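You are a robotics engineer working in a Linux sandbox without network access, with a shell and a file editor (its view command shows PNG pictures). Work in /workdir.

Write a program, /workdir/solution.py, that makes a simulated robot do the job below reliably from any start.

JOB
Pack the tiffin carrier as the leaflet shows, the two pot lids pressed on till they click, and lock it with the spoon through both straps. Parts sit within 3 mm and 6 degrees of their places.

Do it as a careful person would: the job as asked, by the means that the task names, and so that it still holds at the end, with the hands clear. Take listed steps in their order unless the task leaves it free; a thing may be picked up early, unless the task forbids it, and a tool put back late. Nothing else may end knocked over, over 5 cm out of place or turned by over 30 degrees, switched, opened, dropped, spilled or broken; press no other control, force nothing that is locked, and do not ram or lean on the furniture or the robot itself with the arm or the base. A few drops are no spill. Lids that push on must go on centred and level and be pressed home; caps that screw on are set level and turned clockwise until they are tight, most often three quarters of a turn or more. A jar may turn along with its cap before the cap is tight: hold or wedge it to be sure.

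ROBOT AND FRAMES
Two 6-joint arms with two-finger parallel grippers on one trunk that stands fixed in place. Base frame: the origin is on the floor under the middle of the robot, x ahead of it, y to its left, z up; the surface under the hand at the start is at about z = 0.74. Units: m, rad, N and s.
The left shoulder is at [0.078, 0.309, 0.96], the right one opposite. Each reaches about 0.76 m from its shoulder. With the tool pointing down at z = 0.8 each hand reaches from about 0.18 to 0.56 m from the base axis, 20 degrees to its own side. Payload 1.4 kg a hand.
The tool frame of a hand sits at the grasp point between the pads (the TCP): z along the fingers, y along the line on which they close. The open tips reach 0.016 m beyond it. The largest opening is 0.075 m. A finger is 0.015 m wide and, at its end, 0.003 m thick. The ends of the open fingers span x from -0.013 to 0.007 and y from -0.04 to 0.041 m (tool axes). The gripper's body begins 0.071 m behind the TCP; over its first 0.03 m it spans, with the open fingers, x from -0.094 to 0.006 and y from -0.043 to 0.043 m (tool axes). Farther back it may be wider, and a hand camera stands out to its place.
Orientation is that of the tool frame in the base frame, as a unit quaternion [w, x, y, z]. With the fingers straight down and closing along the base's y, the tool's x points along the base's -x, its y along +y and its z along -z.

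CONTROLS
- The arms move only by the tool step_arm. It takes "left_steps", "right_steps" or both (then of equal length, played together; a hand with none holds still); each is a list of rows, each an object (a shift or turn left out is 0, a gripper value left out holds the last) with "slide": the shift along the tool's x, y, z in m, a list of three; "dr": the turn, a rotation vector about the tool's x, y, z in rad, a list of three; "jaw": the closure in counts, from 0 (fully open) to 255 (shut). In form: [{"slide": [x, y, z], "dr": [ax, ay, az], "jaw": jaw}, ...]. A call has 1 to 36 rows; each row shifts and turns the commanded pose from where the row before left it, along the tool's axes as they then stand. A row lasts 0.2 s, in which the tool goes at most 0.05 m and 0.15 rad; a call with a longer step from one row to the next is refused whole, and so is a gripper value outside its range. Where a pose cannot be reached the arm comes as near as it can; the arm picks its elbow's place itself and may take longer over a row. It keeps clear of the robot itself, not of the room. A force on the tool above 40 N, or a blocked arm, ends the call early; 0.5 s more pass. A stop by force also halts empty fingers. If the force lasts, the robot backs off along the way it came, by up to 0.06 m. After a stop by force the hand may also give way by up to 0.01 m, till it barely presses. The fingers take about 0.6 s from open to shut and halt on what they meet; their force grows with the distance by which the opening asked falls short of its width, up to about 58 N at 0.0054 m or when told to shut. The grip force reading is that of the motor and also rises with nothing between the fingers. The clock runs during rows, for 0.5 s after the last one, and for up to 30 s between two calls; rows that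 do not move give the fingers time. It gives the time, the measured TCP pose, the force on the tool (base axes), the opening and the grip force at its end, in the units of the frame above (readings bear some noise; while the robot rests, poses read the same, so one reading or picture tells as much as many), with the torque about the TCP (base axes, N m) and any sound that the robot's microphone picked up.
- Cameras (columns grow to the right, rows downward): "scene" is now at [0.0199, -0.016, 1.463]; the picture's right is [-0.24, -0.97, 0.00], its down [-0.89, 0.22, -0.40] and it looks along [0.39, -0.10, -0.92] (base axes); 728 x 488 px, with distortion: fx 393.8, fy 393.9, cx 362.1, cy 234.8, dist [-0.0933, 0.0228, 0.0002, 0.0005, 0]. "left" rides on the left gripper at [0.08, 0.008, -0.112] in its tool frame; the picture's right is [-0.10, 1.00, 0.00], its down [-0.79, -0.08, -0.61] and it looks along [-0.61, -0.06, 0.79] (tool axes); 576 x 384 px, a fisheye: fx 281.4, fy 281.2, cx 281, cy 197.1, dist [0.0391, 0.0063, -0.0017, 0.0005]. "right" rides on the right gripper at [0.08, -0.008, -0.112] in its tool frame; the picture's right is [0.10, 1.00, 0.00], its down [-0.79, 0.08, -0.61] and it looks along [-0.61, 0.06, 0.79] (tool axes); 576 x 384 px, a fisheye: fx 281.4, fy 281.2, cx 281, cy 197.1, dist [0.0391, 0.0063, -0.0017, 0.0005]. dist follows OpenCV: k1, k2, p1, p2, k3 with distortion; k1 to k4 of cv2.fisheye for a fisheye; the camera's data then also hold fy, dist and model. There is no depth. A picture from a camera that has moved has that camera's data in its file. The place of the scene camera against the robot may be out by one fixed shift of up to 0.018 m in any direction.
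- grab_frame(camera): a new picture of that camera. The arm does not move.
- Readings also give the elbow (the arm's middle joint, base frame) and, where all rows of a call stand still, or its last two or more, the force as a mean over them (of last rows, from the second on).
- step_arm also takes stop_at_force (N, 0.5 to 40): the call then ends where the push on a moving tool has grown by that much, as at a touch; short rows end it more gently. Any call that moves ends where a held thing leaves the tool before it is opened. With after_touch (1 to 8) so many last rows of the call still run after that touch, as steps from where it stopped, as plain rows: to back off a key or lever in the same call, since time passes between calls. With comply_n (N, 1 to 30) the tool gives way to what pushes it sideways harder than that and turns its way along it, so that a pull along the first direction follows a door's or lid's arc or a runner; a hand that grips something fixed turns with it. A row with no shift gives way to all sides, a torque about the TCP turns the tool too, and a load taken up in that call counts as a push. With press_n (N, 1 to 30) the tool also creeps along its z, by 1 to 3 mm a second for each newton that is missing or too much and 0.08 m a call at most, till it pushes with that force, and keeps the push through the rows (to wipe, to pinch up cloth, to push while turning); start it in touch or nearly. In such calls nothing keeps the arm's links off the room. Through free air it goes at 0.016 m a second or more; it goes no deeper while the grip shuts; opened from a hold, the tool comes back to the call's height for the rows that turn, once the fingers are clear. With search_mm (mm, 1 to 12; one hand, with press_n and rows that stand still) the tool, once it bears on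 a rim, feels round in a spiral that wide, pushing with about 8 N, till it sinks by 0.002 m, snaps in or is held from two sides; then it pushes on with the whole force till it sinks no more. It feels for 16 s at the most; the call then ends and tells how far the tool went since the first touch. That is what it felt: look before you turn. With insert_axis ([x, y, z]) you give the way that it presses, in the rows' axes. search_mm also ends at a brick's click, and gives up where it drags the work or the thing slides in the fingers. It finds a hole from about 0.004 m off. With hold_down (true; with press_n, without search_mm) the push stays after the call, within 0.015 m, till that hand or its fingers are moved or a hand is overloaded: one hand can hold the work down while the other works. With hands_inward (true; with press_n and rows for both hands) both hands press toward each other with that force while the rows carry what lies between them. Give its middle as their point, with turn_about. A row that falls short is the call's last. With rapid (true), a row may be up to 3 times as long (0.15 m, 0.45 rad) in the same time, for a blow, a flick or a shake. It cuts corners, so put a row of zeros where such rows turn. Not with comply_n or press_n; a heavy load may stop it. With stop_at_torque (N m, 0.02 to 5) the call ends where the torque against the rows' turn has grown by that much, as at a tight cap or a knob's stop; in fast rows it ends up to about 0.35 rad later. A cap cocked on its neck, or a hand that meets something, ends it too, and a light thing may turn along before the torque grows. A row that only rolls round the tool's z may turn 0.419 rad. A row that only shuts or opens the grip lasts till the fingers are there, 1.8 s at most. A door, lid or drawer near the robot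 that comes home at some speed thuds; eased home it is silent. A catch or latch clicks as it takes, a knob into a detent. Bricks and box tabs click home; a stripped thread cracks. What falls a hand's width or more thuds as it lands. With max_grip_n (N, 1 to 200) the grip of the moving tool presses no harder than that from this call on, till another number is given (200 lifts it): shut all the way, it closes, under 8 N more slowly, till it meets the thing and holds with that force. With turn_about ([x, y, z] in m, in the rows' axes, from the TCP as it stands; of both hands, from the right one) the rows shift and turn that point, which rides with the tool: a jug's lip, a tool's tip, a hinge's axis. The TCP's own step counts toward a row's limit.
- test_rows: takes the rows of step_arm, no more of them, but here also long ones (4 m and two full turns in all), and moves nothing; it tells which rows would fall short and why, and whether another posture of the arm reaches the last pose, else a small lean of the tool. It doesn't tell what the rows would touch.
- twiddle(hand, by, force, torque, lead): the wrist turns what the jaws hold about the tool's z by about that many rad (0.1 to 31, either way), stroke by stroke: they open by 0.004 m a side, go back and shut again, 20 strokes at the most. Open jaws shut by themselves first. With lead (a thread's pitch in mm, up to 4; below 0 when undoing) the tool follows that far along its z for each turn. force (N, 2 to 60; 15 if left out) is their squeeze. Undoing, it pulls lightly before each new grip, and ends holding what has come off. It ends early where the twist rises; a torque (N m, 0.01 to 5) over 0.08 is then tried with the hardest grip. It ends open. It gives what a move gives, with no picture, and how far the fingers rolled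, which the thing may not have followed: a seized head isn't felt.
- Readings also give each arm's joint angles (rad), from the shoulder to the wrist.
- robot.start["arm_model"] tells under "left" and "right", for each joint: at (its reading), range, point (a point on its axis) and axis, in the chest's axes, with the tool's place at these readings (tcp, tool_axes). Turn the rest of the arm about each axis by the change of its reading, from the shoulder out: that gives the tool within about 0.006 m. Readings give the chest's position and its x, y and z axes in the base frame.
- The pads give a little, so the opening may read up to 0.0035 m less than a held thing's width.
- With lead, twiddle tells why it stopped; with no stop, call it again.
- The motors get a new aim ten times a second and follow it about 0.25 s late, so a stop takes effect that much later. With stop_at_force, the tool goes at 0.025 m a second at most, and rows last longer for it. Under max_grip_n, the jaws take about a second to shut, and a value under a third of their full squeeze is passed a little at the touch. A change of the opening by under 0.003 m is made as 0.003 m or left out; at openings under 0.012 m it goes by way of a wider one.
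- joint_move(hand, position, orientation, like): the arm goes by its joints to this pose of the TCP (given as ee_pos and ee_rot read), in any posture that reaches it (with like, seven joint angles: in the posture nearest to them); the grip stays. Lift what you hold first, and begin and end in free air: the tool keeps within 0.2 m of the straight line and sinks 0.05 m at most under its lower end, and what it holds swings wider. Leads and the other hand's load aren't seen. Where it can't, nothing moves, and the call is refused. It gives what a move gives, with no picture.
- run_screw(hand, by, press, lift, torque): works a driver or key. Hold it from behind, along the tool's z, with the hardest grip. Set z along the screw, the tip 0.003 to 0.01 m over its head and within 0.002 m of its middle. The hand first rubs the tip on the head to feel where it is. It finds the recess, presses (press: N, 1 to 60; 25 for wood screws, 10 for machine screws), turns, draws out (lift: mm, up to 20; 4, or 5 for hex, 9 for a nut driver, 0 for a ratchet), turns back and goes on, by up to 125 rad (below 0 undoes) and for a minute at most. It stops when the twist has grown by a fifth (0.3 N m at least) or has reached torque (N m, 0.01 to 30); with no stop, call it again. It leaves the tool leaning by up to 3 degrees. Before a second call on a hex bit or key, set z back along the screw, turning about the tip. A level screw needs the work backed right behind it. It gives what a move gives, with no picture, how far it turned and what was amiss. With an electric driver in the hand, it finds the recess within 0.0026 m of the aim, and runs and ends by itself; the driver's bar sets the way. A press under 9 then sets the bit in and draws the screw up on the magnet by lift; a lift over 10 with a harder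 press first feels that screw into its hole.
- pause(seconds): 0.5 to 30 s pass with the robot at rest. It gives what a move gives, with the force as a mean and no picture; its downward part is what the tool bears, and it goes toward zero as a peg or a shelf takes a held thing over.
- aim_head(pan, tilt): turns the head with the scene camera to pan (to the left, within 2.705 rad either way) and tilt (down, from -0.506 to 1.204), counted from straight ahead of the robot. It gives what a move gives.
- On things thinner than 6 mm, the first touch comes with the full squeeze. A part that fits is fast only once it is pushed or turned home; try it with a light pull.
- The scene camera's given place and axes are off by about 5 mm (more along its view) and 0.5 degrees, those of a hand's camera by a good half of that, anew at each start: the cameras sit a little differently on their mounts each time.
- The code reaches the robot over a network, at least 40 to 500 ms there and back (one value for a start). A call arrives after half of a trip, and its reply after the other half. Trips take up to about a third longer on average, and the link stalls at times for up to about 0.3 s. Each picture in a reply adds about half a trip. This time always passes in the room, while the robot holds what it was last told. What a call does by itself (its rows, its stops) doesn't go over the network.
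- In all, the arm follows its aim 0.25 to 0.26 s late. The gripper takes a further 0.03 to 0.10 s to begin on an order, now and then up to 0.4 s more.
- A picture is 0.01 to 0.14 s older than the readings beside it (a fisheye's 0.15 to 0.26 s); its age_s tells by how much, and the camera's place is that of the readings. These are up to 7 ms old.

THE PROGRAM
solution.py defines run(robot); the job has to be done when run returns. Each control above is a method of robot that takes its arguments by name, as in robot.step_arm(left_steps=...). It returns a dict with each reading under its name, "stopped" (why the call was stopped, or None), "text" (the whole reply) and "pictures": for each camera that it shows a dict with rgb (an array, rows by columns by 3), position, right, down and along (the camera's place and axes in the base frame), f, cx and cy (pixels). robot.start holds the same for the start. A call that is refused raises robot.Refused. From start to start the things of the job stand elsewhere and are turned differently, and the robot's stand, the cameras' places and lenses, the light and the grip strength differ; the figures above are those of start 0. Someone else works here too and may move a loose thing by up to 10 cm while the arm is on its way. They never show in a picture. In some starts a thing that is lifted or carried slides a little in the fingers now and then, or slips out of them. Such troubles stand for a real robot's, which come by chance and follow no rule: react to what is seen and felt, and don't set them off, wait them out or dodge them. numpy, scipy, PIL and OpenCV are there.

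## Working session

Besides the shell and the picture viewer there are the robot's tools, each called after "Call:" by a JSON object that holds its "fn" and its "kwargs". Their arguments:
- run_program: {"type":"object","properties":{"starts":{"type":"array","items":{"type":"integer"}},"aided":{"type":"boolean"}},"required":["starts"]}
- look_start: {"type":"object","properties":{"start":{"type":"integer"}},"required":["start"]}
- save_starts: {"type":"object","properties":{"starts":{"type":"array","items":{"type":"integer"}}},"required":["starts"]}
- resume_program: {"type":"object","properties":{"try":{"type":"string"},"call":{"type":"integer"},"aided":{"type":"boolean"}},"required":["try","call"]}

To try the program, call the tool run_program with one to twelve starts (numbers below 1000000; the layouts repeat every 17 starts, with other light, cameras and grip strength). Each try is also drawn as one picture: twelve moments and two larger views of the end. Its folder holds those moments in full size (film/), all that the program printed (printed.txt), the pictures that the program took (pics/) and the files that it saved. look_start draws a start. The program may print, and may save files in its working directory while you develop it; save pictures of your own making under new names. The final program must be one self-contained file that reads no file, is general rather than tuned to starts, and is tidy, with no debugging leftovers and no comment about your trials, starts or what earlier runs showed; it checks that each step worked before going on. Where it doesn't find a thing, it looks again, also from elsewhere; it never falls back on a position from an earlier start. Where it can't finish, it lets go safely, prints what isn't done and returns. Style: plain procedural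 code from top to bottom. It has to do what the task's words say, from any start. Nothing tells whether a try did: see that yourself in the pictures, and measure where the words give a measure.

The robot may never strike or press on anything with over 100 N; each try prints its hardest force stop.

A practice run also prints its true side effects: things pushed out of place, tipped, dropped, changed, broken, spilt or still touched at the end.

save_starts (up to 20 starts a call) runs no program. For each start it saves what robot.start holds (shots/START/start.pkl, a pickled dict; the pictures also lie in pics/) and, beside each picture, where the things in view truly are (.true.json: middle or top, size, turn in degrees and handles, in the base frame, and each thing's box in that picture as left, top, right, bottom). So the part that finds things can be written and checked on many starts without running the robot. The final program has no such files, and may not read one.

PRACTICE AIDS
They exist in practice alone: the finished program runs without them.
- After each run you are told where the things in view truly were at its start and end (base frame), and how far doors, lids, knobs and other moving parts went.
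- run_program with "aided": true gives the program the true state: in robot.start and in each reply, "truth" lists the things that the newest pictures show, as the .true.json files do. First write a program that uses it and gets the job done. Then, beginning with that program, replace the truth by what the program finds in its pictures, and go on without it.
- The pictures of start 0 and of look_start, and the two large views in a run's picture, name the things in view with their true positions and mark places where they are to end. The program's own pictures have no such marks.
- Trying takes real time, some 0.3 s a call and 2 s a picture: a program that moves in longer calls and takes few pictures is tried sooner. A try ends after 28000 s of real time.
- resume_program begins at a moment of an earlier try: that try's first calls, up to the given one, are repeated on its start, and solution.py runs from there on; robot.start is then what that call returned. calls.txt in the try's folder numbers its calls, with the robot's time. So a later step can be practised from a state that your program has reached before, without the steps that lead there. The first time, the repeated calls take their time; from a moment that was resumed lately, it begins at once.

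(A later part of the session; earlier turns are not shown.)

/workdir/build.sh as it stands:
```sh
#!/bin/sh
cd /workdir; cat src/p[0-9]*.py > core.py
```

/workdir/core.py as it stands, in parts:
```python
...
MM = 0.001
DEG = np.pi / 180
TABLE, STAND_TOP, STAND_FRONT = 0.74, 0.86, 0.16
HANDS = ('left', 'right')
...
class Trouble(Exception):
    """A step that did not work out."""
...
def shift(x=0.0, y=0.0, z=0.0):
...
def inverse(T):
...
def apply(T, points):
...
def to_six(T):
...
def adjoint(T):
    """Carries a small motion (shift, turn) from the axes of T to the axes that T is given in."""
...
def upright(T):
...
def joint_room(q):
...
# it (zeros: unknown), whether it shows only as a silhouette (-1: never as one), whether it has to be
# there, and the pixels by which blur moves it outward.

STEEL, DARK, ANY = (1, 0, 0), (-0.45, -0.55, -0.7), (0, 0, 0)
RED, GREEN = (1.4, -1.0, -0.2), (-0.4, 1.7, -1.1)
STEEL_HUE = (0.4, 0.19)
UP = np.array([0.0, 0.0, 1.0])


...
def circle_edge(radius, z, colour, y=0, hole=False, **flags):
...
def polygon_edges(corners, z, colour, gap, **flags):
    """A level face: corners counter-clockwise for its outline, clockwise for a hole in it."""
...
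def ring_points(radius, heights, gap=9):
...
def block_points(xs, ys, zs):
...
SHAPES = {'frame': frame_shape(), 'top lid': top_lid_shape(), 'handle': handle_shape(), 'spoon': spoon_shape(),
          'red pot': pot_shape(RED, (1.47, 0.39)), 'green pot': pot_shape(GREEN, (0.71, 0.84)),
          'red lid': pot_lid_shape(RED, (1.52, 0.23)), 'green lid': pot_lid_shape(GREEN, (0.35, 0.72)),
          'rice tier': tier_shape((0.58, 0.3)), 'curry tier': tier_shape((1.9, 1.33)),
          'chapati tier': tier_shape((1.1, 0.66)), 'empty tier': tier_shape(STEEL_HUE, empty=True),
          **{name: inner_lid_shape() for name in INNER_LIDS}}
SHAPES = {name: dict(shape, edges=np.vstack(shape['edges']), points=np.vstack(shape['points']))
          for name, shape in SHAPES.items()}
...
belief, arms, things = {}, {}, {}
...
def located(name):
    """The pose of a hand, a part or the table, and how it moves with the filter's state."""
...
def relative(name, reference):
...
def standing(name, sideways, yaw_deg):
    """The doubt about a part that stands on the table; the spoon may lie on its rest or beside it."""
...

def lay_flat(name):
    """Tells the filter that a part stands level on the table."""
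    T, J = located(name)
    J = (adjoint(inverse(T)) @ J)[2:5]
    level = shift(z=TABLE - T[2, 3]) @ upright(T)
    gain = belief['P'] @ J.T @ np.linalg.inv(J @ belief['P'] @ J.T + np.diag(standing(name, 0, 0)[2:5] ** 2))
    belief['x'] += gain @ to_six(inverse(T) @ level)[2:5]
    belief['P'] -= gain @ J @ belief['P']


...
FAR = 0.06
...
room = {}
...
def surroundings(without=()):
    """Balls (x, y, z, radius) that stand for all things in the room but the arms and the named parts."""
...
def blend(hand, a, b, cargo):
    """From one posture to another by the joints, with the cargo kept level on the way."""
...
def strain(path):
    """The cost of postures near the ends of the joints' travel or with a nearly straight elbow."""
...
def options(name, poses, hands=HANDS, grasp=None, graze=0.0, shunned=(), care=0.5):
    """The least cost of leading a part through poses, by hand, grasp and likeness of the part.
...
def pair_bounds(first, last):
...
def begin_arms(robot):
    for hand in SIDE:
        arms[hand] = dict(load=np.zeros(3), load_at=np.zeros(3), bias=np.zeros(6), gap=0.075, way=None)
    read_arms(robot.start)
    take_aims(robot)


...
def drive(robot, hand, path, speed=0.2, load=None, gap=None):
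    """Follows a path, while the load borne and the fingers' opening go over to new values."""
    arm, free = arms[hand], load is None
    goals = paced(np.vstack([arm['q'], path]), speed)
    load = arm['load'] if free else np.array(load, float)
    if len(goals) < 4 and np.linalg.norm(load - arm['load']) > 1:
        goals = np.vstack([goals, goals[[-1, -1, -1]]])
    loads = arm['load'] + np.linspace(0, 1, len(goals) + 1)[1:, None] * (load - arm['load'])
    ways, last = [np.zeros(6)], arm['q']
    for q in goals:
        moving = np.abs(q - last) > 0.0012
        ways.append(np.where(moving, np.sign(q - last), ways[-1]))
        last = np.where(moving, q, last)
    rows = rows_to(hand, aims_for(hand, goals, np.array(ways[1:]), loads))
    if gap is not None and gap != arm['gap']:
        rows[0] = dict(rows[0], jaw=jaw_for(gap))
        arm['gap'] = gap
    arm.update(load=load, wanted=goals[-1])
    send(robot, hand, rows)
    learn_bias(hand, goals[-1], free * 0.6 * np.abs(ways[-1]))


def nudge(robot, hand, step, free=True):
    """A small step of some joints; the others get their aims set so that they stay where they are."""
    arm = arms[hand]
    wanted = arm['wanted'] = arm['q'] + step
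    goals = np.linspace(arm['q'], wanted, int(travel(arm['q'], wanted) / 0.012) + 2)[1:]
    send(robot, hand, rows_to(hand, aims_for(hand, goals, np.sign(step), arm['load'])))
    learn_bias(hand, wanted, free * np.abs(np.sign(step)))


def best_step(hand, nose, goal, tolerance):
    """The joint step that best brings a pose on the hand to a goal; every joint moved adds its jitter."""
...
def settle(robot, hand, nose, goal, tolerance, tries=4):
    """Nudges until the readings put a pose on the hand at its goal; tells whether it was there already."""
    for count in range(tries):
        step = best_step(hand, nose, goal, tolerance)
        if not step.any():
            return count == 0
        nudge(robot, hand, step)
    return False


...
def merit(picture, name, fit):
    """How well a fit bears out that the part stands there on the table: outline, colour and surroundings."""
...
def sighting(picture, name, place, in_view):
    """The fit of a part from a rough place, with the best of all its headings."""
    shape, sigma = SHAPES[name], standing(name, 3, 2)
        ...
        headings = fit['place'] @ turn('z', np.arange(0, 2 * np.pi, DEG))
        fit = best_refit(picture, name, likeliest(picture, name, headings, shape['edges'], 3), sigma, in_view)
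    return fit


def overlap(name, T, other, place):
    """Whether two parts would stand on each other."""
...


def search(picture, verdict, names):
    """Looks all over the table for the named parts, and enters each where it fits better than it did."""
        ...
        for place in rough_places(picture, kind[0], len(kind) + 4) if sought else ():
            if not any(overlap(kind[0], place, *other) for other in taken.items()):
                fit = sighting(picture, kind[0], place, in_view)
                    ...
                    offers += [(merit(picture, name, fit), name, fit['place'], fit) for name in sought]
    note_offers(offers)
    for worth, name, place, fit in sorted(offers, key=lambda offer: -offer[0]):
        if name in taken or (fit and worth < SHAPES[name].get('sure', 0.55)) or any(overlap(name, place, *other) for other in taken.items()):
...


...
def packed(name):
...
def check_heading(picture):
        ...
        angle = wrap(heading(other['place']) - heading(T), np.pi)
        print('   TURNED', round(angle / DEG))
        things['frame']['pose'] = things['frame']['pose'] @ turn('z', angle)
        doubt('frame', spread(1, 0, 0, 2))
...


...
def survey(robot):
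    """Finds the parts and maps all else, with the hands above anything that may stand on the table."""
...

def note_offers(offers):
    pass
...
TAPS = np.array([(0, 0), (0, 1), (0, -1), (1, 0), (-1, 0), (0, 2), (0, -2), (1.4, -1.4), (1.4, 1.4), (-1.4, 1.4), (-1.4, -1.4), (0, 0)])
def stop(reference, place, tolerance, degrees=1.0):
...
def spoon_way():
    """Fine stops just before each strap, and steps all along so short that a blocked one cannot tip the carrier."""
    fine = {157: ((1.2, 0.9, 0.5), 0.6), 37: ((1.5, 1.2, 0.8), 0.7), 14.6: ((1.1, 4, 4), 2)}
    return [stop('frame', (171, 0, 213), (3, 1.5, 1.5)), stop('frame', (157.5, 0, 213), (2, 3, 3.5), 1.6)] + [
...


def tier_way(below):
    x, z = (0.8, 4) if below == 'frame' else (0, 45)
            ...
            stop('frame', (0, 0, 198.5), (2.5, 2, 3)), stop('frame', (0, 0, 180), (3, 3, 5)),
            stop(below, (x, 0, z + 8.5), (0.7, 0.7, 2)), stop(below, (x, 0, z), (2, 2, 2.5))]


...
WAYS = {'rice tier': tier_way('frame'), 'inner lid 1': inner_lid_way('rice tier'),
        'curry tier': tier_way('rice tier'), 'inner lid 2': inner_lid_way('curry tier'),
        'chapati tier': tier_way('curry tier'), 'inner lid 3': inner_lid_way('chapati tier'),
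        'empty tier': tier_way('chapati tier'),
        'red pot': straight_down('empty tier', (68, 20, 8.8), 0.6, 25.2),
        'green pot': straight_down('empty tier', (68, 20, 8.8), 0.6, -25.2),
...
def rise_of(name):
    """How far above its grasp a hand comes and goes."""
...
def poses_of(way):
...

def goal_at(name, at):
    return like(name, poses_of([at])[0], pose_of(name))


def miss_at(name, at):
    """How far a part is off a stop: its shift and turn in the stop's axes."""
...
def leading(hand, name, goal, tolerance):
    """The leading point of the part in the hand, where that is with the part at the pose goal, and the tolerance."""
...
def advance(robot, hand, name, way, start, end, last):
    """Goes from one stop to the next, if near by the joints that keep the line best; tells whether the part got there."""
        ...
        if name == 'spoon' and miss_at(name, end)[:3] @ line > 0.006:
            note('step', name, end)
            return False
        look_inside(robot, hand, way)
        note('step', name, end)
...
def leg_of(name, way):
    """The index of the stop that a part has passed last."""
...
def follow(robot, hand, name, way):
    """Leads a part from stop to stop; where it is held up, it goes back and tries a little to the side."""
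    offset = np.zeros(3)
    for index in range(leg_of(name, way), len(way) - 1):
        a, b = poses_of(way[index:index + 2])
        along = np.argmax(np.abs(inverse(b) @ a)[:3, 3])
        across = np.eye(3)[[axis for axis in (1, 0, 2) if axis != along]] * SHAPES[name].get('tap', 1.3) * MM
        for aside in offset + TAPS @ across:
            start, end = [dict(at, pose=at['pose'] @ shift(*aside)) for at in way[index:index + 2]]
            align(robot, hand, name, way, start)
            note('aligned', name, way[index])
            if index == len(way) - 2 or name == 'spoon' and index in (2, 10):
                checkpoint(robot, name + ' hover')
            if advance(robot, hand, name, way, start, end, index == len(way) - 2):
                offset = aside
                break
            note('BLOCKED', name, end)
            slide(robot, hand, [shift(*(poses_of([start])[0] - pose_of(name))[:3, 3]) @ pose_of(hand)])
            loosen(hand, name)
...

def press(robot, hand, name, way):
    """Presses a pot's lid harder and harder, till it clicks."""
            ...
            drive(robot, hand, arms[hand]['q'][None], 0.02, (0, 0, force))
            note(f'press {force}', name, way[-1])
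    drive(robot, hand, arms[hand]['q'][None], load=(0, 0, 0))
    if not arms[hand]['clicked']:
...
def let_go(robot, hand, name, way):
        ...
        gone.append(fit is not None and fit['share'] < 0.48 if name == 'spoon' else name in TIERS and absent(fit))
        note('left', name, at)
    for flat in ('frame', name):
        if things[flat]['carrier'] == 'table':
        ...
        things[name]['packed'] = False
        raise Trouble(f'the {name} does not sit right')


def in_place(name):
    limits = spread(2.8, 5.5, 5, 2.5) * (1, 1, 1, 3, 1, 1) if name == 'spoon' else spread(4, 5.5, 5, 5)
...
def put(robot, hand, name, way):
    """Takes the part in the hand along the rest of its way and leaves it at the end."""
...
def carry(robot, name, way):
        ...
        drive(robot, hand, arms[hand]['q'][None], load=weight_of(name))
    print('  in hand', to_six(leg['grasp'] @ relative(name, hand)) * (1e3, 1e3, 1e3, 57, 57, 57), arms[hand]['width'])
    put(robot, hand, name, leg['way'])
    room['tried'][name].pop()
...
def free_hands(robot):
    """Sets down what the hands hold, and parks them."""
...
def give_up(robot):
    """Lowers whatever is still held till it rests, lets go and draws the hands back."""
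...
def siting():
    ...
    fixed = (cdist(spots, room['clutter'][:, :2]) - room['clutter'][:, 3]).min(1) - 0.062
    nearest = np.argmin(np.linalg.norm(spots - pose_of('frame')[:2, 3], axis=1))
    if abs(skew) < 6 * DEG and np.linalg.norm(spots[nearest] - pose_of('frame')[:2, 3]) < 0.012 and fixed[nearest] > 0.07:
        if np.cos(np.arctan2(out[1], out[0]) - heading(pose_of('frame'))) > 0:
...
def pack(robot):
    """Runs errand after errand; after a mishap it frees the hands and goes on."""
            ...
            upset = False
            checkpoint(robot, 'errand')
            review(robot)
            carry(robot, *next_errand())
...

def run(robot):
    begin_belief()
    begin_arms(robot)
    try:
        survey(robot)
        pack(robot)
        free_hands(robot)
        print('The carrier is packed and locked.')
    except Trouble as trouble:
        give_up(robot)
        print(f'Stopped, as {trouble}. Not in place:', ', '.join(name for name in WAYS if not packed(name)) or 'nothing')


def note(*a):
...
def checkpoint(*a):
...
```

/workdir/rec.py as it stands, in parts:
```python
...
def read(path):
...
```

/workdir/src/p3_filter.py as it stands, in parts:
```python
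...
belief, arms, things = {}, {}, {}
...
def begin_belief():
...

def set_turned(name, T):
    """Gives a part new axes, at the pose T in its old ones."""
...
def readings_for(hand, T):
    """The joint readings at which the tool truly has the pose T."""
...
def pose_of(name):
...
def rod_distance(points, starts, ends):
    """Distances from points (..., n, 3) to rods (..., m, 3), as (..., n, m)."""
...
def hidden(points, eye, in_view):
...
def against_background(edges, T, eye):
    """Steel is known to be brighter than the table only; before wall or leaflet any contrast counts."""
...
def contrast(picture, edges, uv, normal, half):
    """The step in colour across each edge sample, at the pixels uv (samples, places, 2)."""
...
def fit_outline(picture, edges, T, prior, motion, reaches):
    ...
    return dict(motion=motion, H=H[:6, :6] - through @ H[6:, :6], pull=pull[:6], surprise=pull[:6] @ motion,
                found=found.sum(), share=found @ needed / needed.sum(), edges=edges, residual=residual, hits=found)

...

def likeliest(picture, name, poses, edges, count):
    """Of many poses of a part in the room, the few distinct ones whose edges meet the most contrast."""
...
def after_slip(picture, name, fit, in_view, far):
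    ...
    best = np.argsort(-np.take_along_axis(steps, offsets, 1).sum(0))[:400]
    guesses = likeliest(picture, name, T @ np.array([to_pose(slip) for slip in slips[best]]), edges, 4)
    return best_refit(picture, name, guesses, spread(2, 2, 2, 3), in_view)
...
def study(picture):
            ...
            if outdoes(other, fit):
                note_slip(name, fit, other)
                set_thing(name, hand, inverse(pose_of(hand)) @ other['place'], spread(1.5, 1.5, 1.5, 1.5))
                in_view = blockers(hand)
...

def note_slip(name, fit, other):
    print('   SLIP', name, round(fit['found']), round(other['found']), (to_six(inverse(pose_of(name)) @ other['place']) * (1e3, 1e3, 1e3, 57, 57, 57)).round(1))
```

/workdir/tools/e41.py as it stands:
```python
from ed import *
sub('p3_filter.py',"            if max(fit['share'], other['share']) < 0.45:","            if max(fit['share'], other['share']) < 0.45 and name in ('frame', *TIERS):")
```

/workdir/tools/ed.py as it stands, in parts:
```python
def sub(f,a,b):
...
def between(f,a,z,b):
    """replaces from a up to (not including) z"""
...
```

View /workdir/view/a.png

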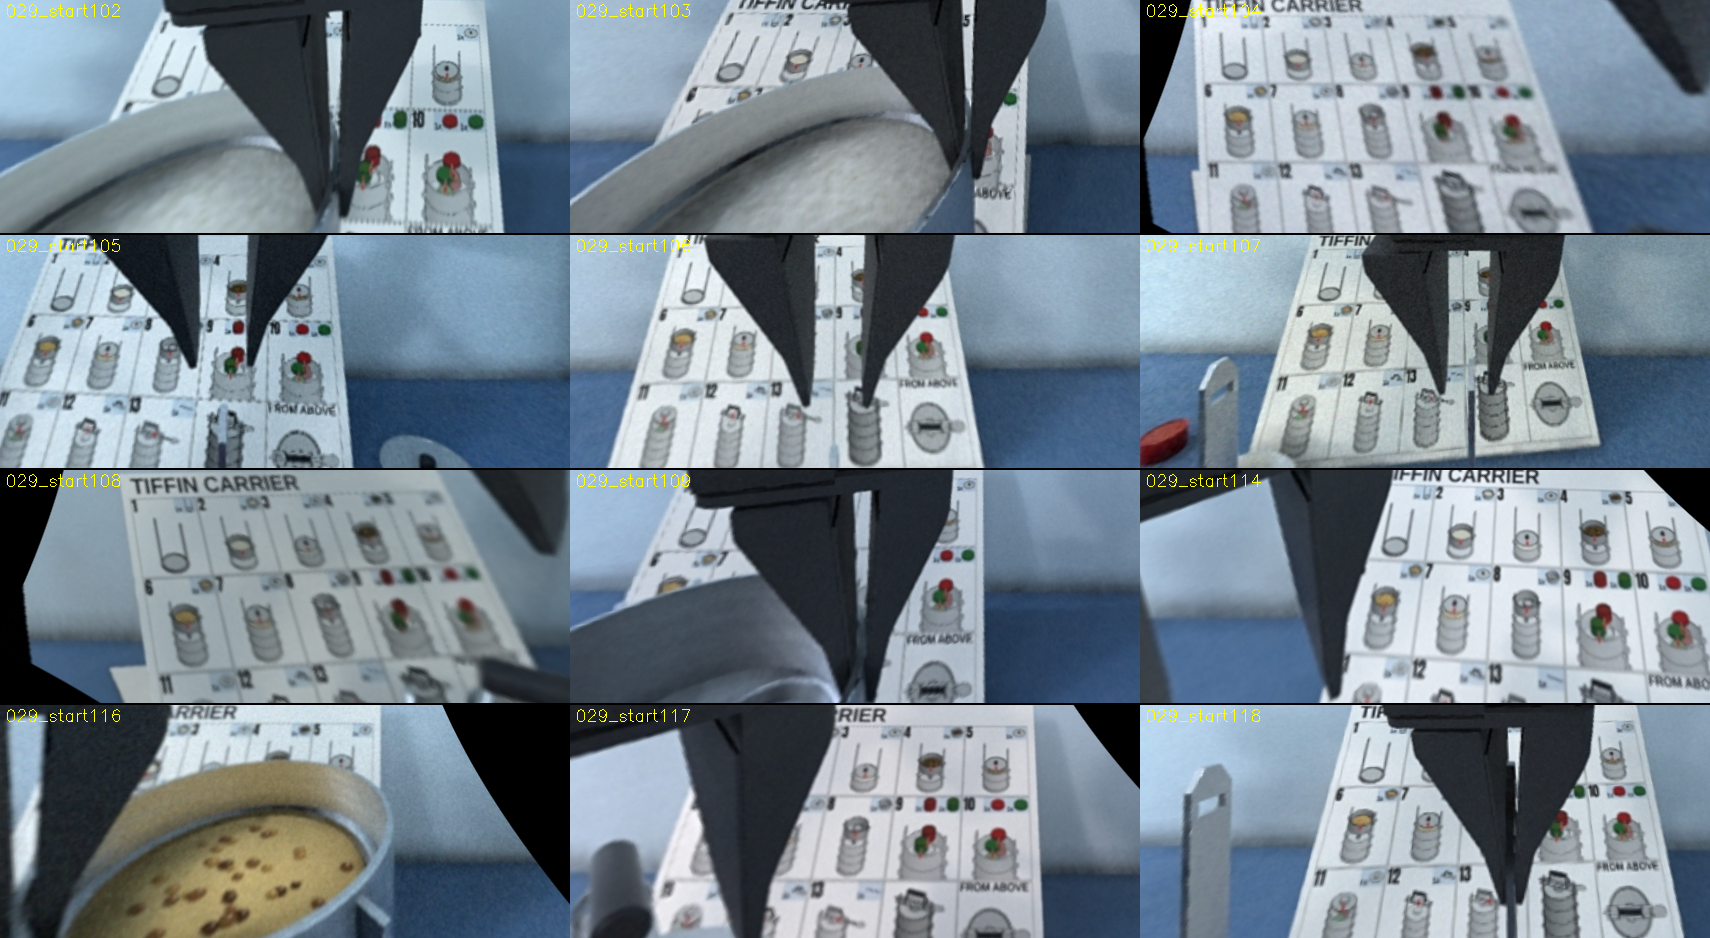

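```bash
cd /workdir/tools; cat ed.py; cat > e50.py <<'E'
from ed import *
sub('p3_filter','''def lay_flat(name):
    """Tells the filter that a part stands level on the table."""
    T, J = located(name)
    J = (adjoint(inverse(T)) @ J)[2:5]
    level = shift(z=TABLE - T[2, 3]) @ upright(T)
    gain = belief['P'] @ J.T @ np.linalg.inv(J @ belief['P'] @ J.T + np.diag(standing(name, 0, 0)[2:5] ** 2))
    belief['x'] += gain @ to_six(inverse(T) @ level)[2:5]
''','''def lay_flat(name, height=0.0):
    """Tells the filter that a part stands level, at a height above whatever carries it."""
    T, J = located(name)
    J = (adjoint(inverse(T)) @ (J - located(things[name]['carrier'])[1]))[2:5]
    place = relative(name, things[name]['carrier'])
    level = shift(z=height - place[2, 3]) @ upright(place)
    gain = belief['P'] @ J.T @ np.linalg.inv(J @ belief['P'] @ J.T + np.diag(standing(name, 0, 0)[2:5] ** 2))
    belief['x'] += gain @ to_six(inverse(place) @ level)[2:5]
''')
sub('p7_work','''        raise Trouble(f'the {name} does not sit right')
''','''        raise Trouble(f'the {name} does not sit right')
    if packed(name) and name.endswith('pot'):
        lay_flat(name, at['pose'][2, 3])
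''')
sub('p7_work','''    offset = np.zeros(3)
    for index in range(leg_of(name, way), len(way) - 1):
        a, b = poses_of(way[index:index + 2])
''','''    offset = np.zeros(3)
    for index in range(leg_of(name, way), len(way) - 1):
        last = index == len(way) - 2
        a, b = poses_of(way[index:index + 2])
''')
sub('p7_work','''        for aside in offset + TAPS @ across:''','''        for aside in (0 if last else offset) + TAPS @ across:''')
sub('p7_work','''            if index == len(way) - 2 or name == 'spoon' and index in (2, 10):
                checkpoint(robot, name + ' hover')
            if advance(robot, hand, name, way, start, end, index == len(way) - 2):''','''            if advance(robot, hand, name, way, start, end, last):''')
E
python e50.py; cd ..; ./build.sh; awk 'length>124 {print FILENAME": "FNR": "length}' src/*.py | wc -l; awk 'length>120 {print FILENAME": "FNR": "length}' src/*.py | wc -l;  python -m pyflakes core.py 2>&1 | head
```

```text
def sub(f,a,b):
    f='/workdir/src/'+f.replace('.py','')+'.py'; s=open(f).read(); assert s.count(a)==1,(f,s.count(a),a); open(f,'w').write(s.replace(a,b))
def between(f,a,z,b):
    """replaces from a up to (not including) z"""
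    f='/workdir/src/'+f.replace('.py','')+'.py'; s=open(f).read(); assert s.count(a)==1,(f,s.count(a),a); i=s.index(a); j=s.index(z,i+1) if z else len(s); open(f,'w').write(s[:i]+b+s[j:])
14
33
python3.13: No module named pyflakes
```

```bash
cd /workdir; awk 'length>120 {print FILENAME":"FNR":"$0}' src/*.py | sed 's/src\///'; python - <<'E'
import ast,re
s=open('/workdir/core.py').read(); t=ast.parse(s)
names=[n.name for n in t.body if isinstance(n,ast.FunctionDef)]
for n in t.body:
    if isinstance(n,ast.Assign):
        names+= [x.id for tg in n.targets for x in ast.walk(tg) if isinstance(x,ast.Name)]
used={}
for x in ast.walk(t):
    if isinstance(x,ast.Name) and isinstance(x.ctx,ast.Load): used[x.id]=1
print('unused',[n for n in names if n not in used])
for f in t.body:
    if isinstance(f,ast.FunctionDef):
        st={x.id for x in ast.walk(f) if isinstance(x,ast.Name) and isinstance(x.ctx,ast.Store)}|{a.arg for a in f.args.args}
        ld={x.id for x in ast.walk(f) if isinstance(x,ast.Name) and isinstance(x.ctx,ast.Load)}
        if st-ld-{'_'}: print(f.name,st-ld-{'_'})
for k in sorted(set(re.findall(r"(\w+)=",s))):
    if not re.search(r"'%s'"%k,s) and not re.search(r"def .*\b%s\b"%k,s): print(k,end=' ')
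E
```

```text
p2_models.py:94:    lug = polygon_edges([(57.5, 9.85), (65.9, 9.85), (65.9, 12.3), (57.5, 12.3)], 48, STEEL, 1.7, needed=False, blur=0.5)
p2_models.py:112:    tip = [line_edge((x, 8, 220), (x, 2.5, 228), 5, slant, (out, 0, 0), STEEL, blur=0.3) for x, out in ((62, 1), (59, -1))]
p2_models.py:125:    return dict(edges=[circle_edge(52.2, 2.4, STEEL, blur=-0.15), circle_edge(8.9, 13.1, DARK, silhouette=True, blur=-0.35),
p2_models.py:142:                radius=radius, height=height, points=[ring_points(radius, (height,), 7), block_points([0], [0], [height])],
p2_models.py:172:                girth=18, hold=(0, 0, 39), rolls=range(-24, 25, 12), thickness=15, spare=8, mass=0.08, period=np.pi, sure=0.68,
p2_models.py:187:                raised=10, unsteady=spread(0, 5, 1.2, 0), nose=-90, tap=1.9, sure=0.8, patch=block_points(range(60, 85, 4), (-6, -3, 0, 3, 6), (6,)))
p3_filter.py:401:            seen = against_background(seen[~hidden(apply(eye @ T, seen[:, :3]), eye[:3, 3], in_view)], eye @ T, eye[:3, 3])
p3_filter.py:450:    steps = np.tanh(contrast(picture, edges, uv[:, None] + normal[:, None] * np.arange(-40, 41)[:, None], normal, 1.5) / 20)
p3_filter.py:520:    print('   SLIP', name, round(fit['found']), round(other['found']), (to_six(inverse(pose_of(name)) @ other['place']) * (1e3, 1e3, 1e3, 57, 57, 57)).round(1))
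p4_plan.py:62:    at, which = np.nonzero((np.abs(local - (-0.045, 0, -0.034)) - others[:, 3:] < np.array([52, 65, 50]) * MM + FAR).all(-1))
p4_plan.py:147:                        cost[rod_distance(worst[None], scaled[:, None], scaled[None])[:, 0] < -1.5 * free.min()] = np.inf
p4_plan.py:197:        least[HANDS.index(hand)] = np.where(joint_room(keys).min(-1) > 0.06, strain(keys).max(-1) + extra + 5 * unseen ** 2, np.inf)
p4_plan.py:198:    return dict(name=name, ways=ways, tools=tools, least=least, known={}, others=surroundings((name,)) - (0, 0, 0, graze))
p4_plan.py:237:            transit = blend(hand, *readings_for(hand, np.array([departure[0], arrival[0]]) @ grasp), (None, inverse(grasp)))
p5_move.py:89:        arms[hand]['clicked'] = arms[hand].get('clicked') or any(word in reply.get('heard', '') for word in ('snap', 'click'))
p6_find.py:85:    spines = [apply(pose, block_points(np.linspace(-1, 1, 9) * (SHAPES[part]['radius'] - SHAPES[part]['girth']), [0], [0]))
p6_find.py:87:    return cdist(spines[0][:, :2], spines[1][:, :2]).min() < 0.75 * (SHAPES[name]['girth'] + SHAPES[other]['girth']) * MM
p6_find.py:95:    offers = [(merit(picture, name, verdict[name]) + 0.12, name, pose_of(name), None) for name in names if name in verdict]
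p6_find.py:106:        if name in taken or (fit and worth < SHAPES[name].get('sure', 0.55)) or any(overlap(name, place, *other) for other in taken.items()):
p6_find.py:172:    doubted = [name for name in verdict if things[name]['carrier'] == 'table' and (thorough or not verdict[name]['good'])]
p7_work.py:8:TAPS = np.array([(0, 0), (0, 1), (0, -1), (1, 0), (-1, 0), (0, 2), (0, -2), (1.4, -1.4), (1.4, 1.4), (-1.4, 1.4), (-1.4, -1.4), (0, 0)])
p7_work.py:13:    return dict(reference=reference, pose=shift(*np.array(place) * MM), tolerance=np.r_[np.array(tolerance) * MM, turns])
p7_work.py:26:        stop('frame', (x, 0, 208.6), *fine.get(x, ((4, 3, 3.5), 1.6))) for x in (157, 147, 135, 122, 104, 86, 66, 52, 37, 27, 14.6)]
p7_work.py:31:    return [stop('frame', (0, 58, 240), (8, 8, 8)), stop('frame', (0, 58, 200), (3, 6, 4)), stop('frame', (0, 24, 198.5), (1.5, 3, 1.5)),
p7_work.py:93:    picks = options(name, shift(z=np.array([rise_of(name), 0])) @ pose_of(name), graze=graze, shunned=room['tried'].get(name, ()))
p7_work.py:103:                between.append((detour + pair_bounds(picks, middle).min() + pair_bounds(middle, puts).min(), middle, down))
p7_work.py:247:    """Goes from one stop to the next, if near by the joints that keep the line best; tells whether the part got there."""
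p7_work.py:255:            nudge(robot, hand, best_step(hand, *leading(hand, name, goal, np.r_[(0.5 + 2 * line ** 2) * MM, turns])), free=False)
p7_work.py:368:    print('=====', name, hand, round(leg['cost'], 1), 'lean %.0f' % (tilt(leg['grasp'] @ DOWN) / DEG), leg['grasp'][:3, 3] / MM,
p7_work.py:448:    """Brings the places of the carrier and the loose parts up to date; what neither hand nor head found is sought anew."""
p7_work.py:491:    if abs(skew) < 6 * DEG and np.linalg.norm(spots[nearest] - pose_of('frame')[:2, 3]) < 0.012 and fixed[nearest] > 0.07:
p7_work.py:495:    gaps = {name: cdist(spots, apply(pose_of(name), SHAPES[name]['points'])[:, :2]).min(1) - 0.062 for name in things if name != 'frame'}
p7_work.py:547:        print(f'Stopped, as {trouble}. Not in place:', ', '.join(name for name in WAYS if not packed(name)) or 'nothing')
unused ['goal_at', 'run']
likeliest {'name'}
carve {'level'}
note_offers {'offers'}
border_value dr hits indexing indices jaw keepdims max_grip_n orientation pan repeat residual return_predecessors reverse size stop_at_force 
```

```bash
cd /workdir/tools; cp ../core.py core_before_tidy.py; cat > e51.py <<'E'
from ed import *
f='p2_models'
sub(f,'''    lug = polygon_edges([(57.5, 9.85), (65.9, 9.85), (65.9, 12.3), (57.5, 12.3)], 48, STEEL, 1.7, needed=False, blur=0.5)
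''','''    lug = polygon_edges([(57.5, 9.85), (65.9, 9.85), (65.9, 12.3), (57.5, 12.3)], 48, STEEL, 1.7,
                        needed=False, blur=0.5)
''')
sub(f,'''STEEL, blur=0.3) for x, out in ((62, 1), (59, -1))]''','''STEEL, blur=0.3)
           for x, out in ((62, 1), (59, -1))]''')
sub(f,'''blur=-0.15), circle_edge(8.9, 13.1, DARK, silhouette=True, blur=-0.35),''','''blur=-0.15),
                       circle_edge(8.9, 13.1, DARK, silhouette=True, blur=-0.35),''')
sub(f,'''                radius=radius, height=height, points=[ring_points(radius, (height,), 7), block_points([0], [0], [height])],
                girth=radius, hold''','''                points=[ring_points(radius, (height,), 7), block_points([0], [0], [height])],
                radius=radius, height=height, girth=radius, hold''')
sub(f,'''mass=0.08, period=np.pi, sure=0.68,
                patch=''','''mass=0.08, period=np.pi,
                sure=0.68, patch=''')
sub(f,'''tap=1.9, sure=0.8, patch=''','''tap=1.9, sure=0.8,
                patch=''')
sub(f,'''# there, and the pixels by which blur moves it outward.
''','''# there, and the pixels by which blur moves it outward.
# A shape has an outline on the table (edges) and maybe another when off it (aloft); walls, discs and
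# boxes that hide what lies behind; points that the arms keep off; a patch that shows its hue; the
# merit at which it counts as found (sure); the point where it is held, the turns of the grasp that
# suit it (around, facings, rolls), its thickness there and the room to spare; and the turn after
# which it looks the same (period), unless it is round.
''')
f='p3_filter'
sub(f,'''            seen = against_background(seen[~hidden(apply(eye @ T, seen[:, :3]), eye[:3, 3], in_view)], eye @ T, eye[:3, 3])
''','''            seen = seen[~hidden(apply(eye @ T, seen[:, :3]), eye[:3, 3], in_view)]
            seen = against_background(seen, eye @ T, eye[:3, 3])
''')
sub(f,'''    steps = np.tanh(contrast(picture, edges, uv[:, None] + normal[:, None] * np.arange(-40, 41)[:, None], normal, 1.5) / 20)
''','''    across = uv[:, None] + normal[:, None] * np.arange(-40, 41)[:, None]
    steps = np.tanh(contrast(picture, edges, across, normal, 1.5) / 20)
''')
sub(f,'''edges=edges, residual=residual, hits=found)''','''edges=edges)''')
sub(f,'''def likeliest(picture, name, poses, edges, count):''','''def likeliest(picture, poses, edges, count):''')
sub(f,'''likeliest(picture, name, T @''','''likeliest(picture, T @''')
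sub('p6_find','''likeliest(picture, name, headings''','''likeliest(picture, headings''')
sub(f,'''                note_slip(name, fit, other)
''','')
between(f,'def note_slip',None,'')
f='p4_plan'
sub(f,'''    at, which = np.nonzero((np.abs(local - (-0.045, 0, -0.034)) - others[:, 3:] < np.array([52, 65, 50]) * MM + FAR).all(-1))
''','''    off_middle = np.abs(local - (-0.045, 0, -0.034)) - others[:, 3:]
    at, which = np.nonzero((off_middle < np.array([52, 65, 50]) * MM + FAR).all(-1))
''')
sub(f,'''                        cost[rod_distance(worst[None], scaled[:, None], scaled[None])[:, 0] < -1.5 * free.min()] = np.inf
''','''                        passing = rod_distance(worst[None], scaled[:, None], scaled[None])[:, 0]
                        cost[passing < -1.5 * free.min()] = np.inf
''')
sub(f,'''        least[HANDS.index(hand)] = np.where(joint_room(keys).min(-1) > 0.06, strain(keys).max(-1) + extra + 5 * unseen ** 2, np.inf)
    return dict(name=name, ways=ways, tools=tools, least=least, known={}, others=surroundings((name,)) - (0, 0, 0, graze))
''','''        costs = strain(keys).max(-1) + extra + 5 * unseen ** 2
        least[HANDS.index(hand)] = np.where(joint_room(keys).min(-1) > 0.06, costs, np.inf)
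    others = surroundings((name,)) - (0, 0, 0, graze)
    return dict(name=name, ways=ways, tools=tools, least=least, known={}, others=others)
''')
sub(f,'''            transit = blend(hand, *readings_for(hand, np.array([departure[0], arrival[0]]) @ grasp), (None, inverse(grasp)))
''','''            ends = readings_for(hand, np.array([departure[0], arrival[0]]) @ grasp)
            transit = blend(hand, *ends, (None, inverse(grasp)))
''')
f='p5_move'
sub(f,'''        arms[hand]['clicked'] = arms[hand].get('clicked') or any(word in reply.get('heard', '') for word in ('snap', 'click'))
''','''        arms[hand]['clicked'] |= any(word in reply.get('heard', '') for word in ('snap', 'click'))
''')
sub(f,'''gap=0.075, way=None)''','''gap=0.075, way=None, clicked=False)''')
sub(f,'''    arm.update(load=load, wanted=goals[-1])
''','''    arm['load'] = load
''')
sub(f,'''    wanted = arm['wanted'] = arm['q'] + step''','''    wanted = arm['q'] + step''')
f='p6_find'
between(f,'def overlap(','def search(','''def spine(name, T):
    """Points along the middle of a part, as seen from above."""
    half = SHAPES[name]['radius'] - SHAPES[name]['girth']
    return apply(T, block_points(np.linspace(-1, 1, 9) * half, [0], [0]))[:, :2]


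def overlaps(name, T, places):
    """Whether a part at the pose T would stand on one of the parts at the given places."""
    return any(cdist(spine(name, T), spine(other, place)).min() / MM
               < 0.75 * (SHAPES[name]['girth'] + SHAPES[other]['girth']) for other, place in places.items())


''')
sub(f,'''    offers = [(merit(picture, name, verdict[name]) + 0.12, name, pose_of(name), None) for name in names if name in verdict]
''','''    offers = [(merit(picture, name, verdict[name]) + 0.12, name, pose_of(name), None)
              for name in names if name in verdict]
''')
sub(f,'''            if not any(overlap(kind[0], place, *other) for other in taken.items()):''','''            if not overlaps(kind[0], place, taken):''')
sub(f,'''    note_offers(offers)
''','')
sub(f,'''or any(overlap(name, place, *other) for other in taken.items()):''','''or overlaps(name, place, taken):''')
sub(f,'''    doubted = [name for name in verdict if things[name]['carrier'] == 'table' and (thorough or not verdict[name]['good'])]
''','''    doubted = [name for name, fit in verdict.items()
               if things[name]['carrier'] == 'table' and (thorough or not fit['good'])]
''')
sub(f,'''        print('   TURNED', round(angle / DEG))
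''','')
between(f,'def note_offers',None,'')
f='p7_work'
sub(f,'''(0, 2), (0, -2), (1.4, -1.4),''','''(0, 2), (0, -2),
                 (1.4, -1.4),''')
sub(f,'''    return dict(reference=reference, pose=shift(*np.array(place) * MM), tolerance=np.r_[np.array(tolerance) * MM, turns])
''','''    return dict(reference=reference, pose=shift(*np.array(place) * MM),
                tolerance=np.r_[np.array(tolerance) * MM, turns])
''')
between(f,'''    fine = {157:''','def tier_way','''    fine = {157: ((1.2, 0.9, 0.5), 0.6), 37: ((1.5, 1.2, 0.8), 0.7)}
    before = [stop('frame', (171, 0, 213), (3, 1.5, 1.5)), stop('frame', (157.5, 0, 213), (2, 3, 3.5), 1.6)]
    through = [stop('frame', (x, 0, 208.6), *fine.get(x, ((4, 3, 3.5), 1.6)))
               for x in (157, 147, 135, 122, 104, 86, 66, 52, 37, 27)]
    return before + through + [stop('frame', (14.6, 0, 209.2), (1.1, 4, 4), 2)]


''')
between(f,'''    return [stop('frame', (0, 58, 240)''','''            stop(below, (x, 0, z + 8.5)''','''    return [stop('frame', (0, 58, 240), (8, 8, 8)), stop('frame', (0, 58, 200), (3, 6, 4)),
            stop('frame', (0, 24, 198.5), (1.5, 3, 1.5)), stop('frame', (0, 0, 198.5), (2.5, 2, 3)),
            stop('frame', (0, 0, 180), (3, 3, 5)),
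''')
between(f,'def goal_at','def miss_at','')
sub(f,'''    picks = options(name, shift(z=np.array([rise_of(name), 0])) @ pose_of(name), graze=graze, shunned=room['tried'].get(name, ()))
''','''    approach = shift(z=np.array([rise_of(name), 0])) @ pose_of(name)
    picks = options(name, approach, graze=graze, shunned=room['tried'].get(name, ()))
''')
sub(f,'''                between.append((detour + pair_bounds(picks, middle).min() + pair_bounds(middle, puts).min(), middle, down))
''','''                bound = detour + pair_bounds(picks, middle).min() + pair_bounds(middle, puts).min()
                between.append((bound, middle, down))
''')
sub(f,'''    """Goes from one stop to the next, if near by the joints that keep the line best; tells whether the part got there."""
''','''    """Goes from one stop to the next, if near by the joints that best keep the line; tells if the part got there."""
''')
sub(f,'''            nudge(robot, hand, best_step(hand, *leading(hand, name, goal, np.r_[(0.5 + 2 * line ** 2) * MM, turns])), free=False)
''','''            tolerance = np.r_[(0.5 + 2 * line ** 2) * MM, turns]
            nudge(robot, hand, best_step(hand, *leading(hand, name, goal, tolerance)), free=False)
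''')
sub(f,'''            note('step', name, end)
            return False
''','''            return False
''')
for l in ("        note('step', name, end)\n","            note('aligned', name, way[index])\n","            note('BLOCKED', name, end)\n","            note(f'press {force}', name, way[-1])\n","        note('left', name, at)\n","            checkpoint(robot, 'errand')\n"):
    sub(f,l,'')
between(f,"    print('====='","    set_turned(name",'')
between(f,"    print('  in hand'","    put(robot, hand, name, leg",'')
sub(f,'def press(robot, hand, name, way):','def press(robot, hand, name):')
sub(f,'press(robot, hand, name, way)','press(robot, hand, name)')
sub(f,'''    """Brings the places of the carrier and the loose parts up to date; what neither hand nor head found is sought anew."""''','''    """Brings the places of the carrier and the loose parts up to date; what is no longer found is sought anew."""''')
sub(f,'''    if abs(skew) < 6 * DEG and np.linalg.norm(spots[nearest] - pose_of('frame')[:2, 3]) < 0.012 and fixed[nearest] > 0.07:
''','''    if abs(skew) < 6 * DEG and away.min() < 0.012 and fixed[np.argmin(away)] > 0.07:
''')
sub(f,'''    nearest = np.argmin(np.linalg.norm(spots - pose_of('frame')[:2, 3], axis=1))
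''','''    away = np.linalg.norm(spots - pose_of('frame')[:2, 3], axis=1)
''')
sub(f,'''.min(1) - 0.062 for name in things if name != 'frame'}''','''.min(1) - 0.062
            for name in things if name != 'frame'}''')
between(f,'def run(robot):',None,'''def run(robot):
    begin_belief()
    begin_arms(robot)
    try:
        survey(robot)
        pack(robot)
        free_hands(robot)
        print('The carrier is packed and locked.')
    except (Trouble, robot.Refused, LookupError, ValueError) as trouble:
        give_up(robot)
        left_over = ', '.join(name for name in WAYS if not packed(name))
        print(f'Stopped ({trouble}). Not in place: {left_over or "nothing"}.')
''')
E
python e51.py; cd ..; for f in src/p3_filter.py src/p6_find.py; do tail -c 120 $f | od -c | tail -3; done; ./build.sh; awk 'length>120 {print FILENAME":"FNR":"$0}' src/*.py; grep -n "print(\|note\b\|note(\|checkpoint" core.py; grep -n -B3 "^# -----" core.py | grep -v "^--" | cut -c1-100
```

```text
0000140   b   (   f   i   t   )  \n                   r   e   t   u   r
0000160   n       f   i   t  \n  \n  \n
0000170
0000140   o   u   n   d   '   ]       =       T   A   B   L   E       +
0000160       0   .   0   4  \n  \n  \n
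0000170
src/p2_models.py:151:                radius=radius, height=height, girth=radius, hold=(0, 0, hold), thickness=2 * radius, spare=5, mass=mass, grip=32,
2227:            print(f'Mishap: {trouble}.')
2243:        print('The carrier is packed and locked.')
2247:        print(f'Stopped ({trouble}). Not in place: {left_over or "nothing"}.')
31-    """A step that did not work out."""
32-
33-
34:# ---------------------------------------------------------------- poses
107-    return [g.ravel() for g in np.meshgrid(*axes, indexing='ij')]
108-
109-
110:# ---------------------------------------------------------------- the arms' geometry
183-    return turn('z', yaw) @ turn('y', -lean) @ DOWN
184-
185-
186:# ---------------------------------------------------------------- shapes
443-    return ends[..., 0, :], ends[..., 1, :], np.array([rod[3] for rod in rods]) * MM
444-
445-
446:# ---------------------------------------------------------------- what is known, and how well
590-    belief['P'] -= gain @ J @ belief['P']
591-
592-
593:# ---------------------------------------------------------------- pictures
962-    return fit
963-
964-
965:# ---------------------------------------------------------------- room to move
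1118-    raise Trouble(f'no free way for the {hand} hand')
1119-
1120-
1121:# ---------------------------------------------------------------- where to take hold
1236-    return chosen
1237-
1238-
1239:# ---------------------------------------------------------------- moving the arms
1440-            for name, fit in sorted(fits, key=lambda entry: entry[1]['good'])}
1441-
1442-
1443:# ---------------------------------------------------------------- finding the parts
1569-        absorb(fit)
1570-
1571-
1572:# ---------------------------------------------------------------- whatever else stands on the 
1603-    room['clutter'] = balls(np.vstack([np.c_[MAP_X[i], MAP_Y[j], MAP_Z[k]][kept], rest]), 0.004
1604-
1605-
1606:# ---------------------------------------------------------------- looking around
1702-    room['ground'] = TABLE + 0.04
1703-
1704-
1705:# ---------------------------------------------------------------- the parts' ways into the car
1821-    raise Trouble(f'no hand can take the {name} to its place')
1822-
1823-
1824:# ---------------------------------------------------------------- picking up and putting down
2079-    room['tried'][name].pop()
2080-
2081-
2082:# ---------------------------------------------------------------- after a mishap
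2177-            park(robot, hand)
2178-
2179-
2180:# ---------------------------------------------------------------- the job
```

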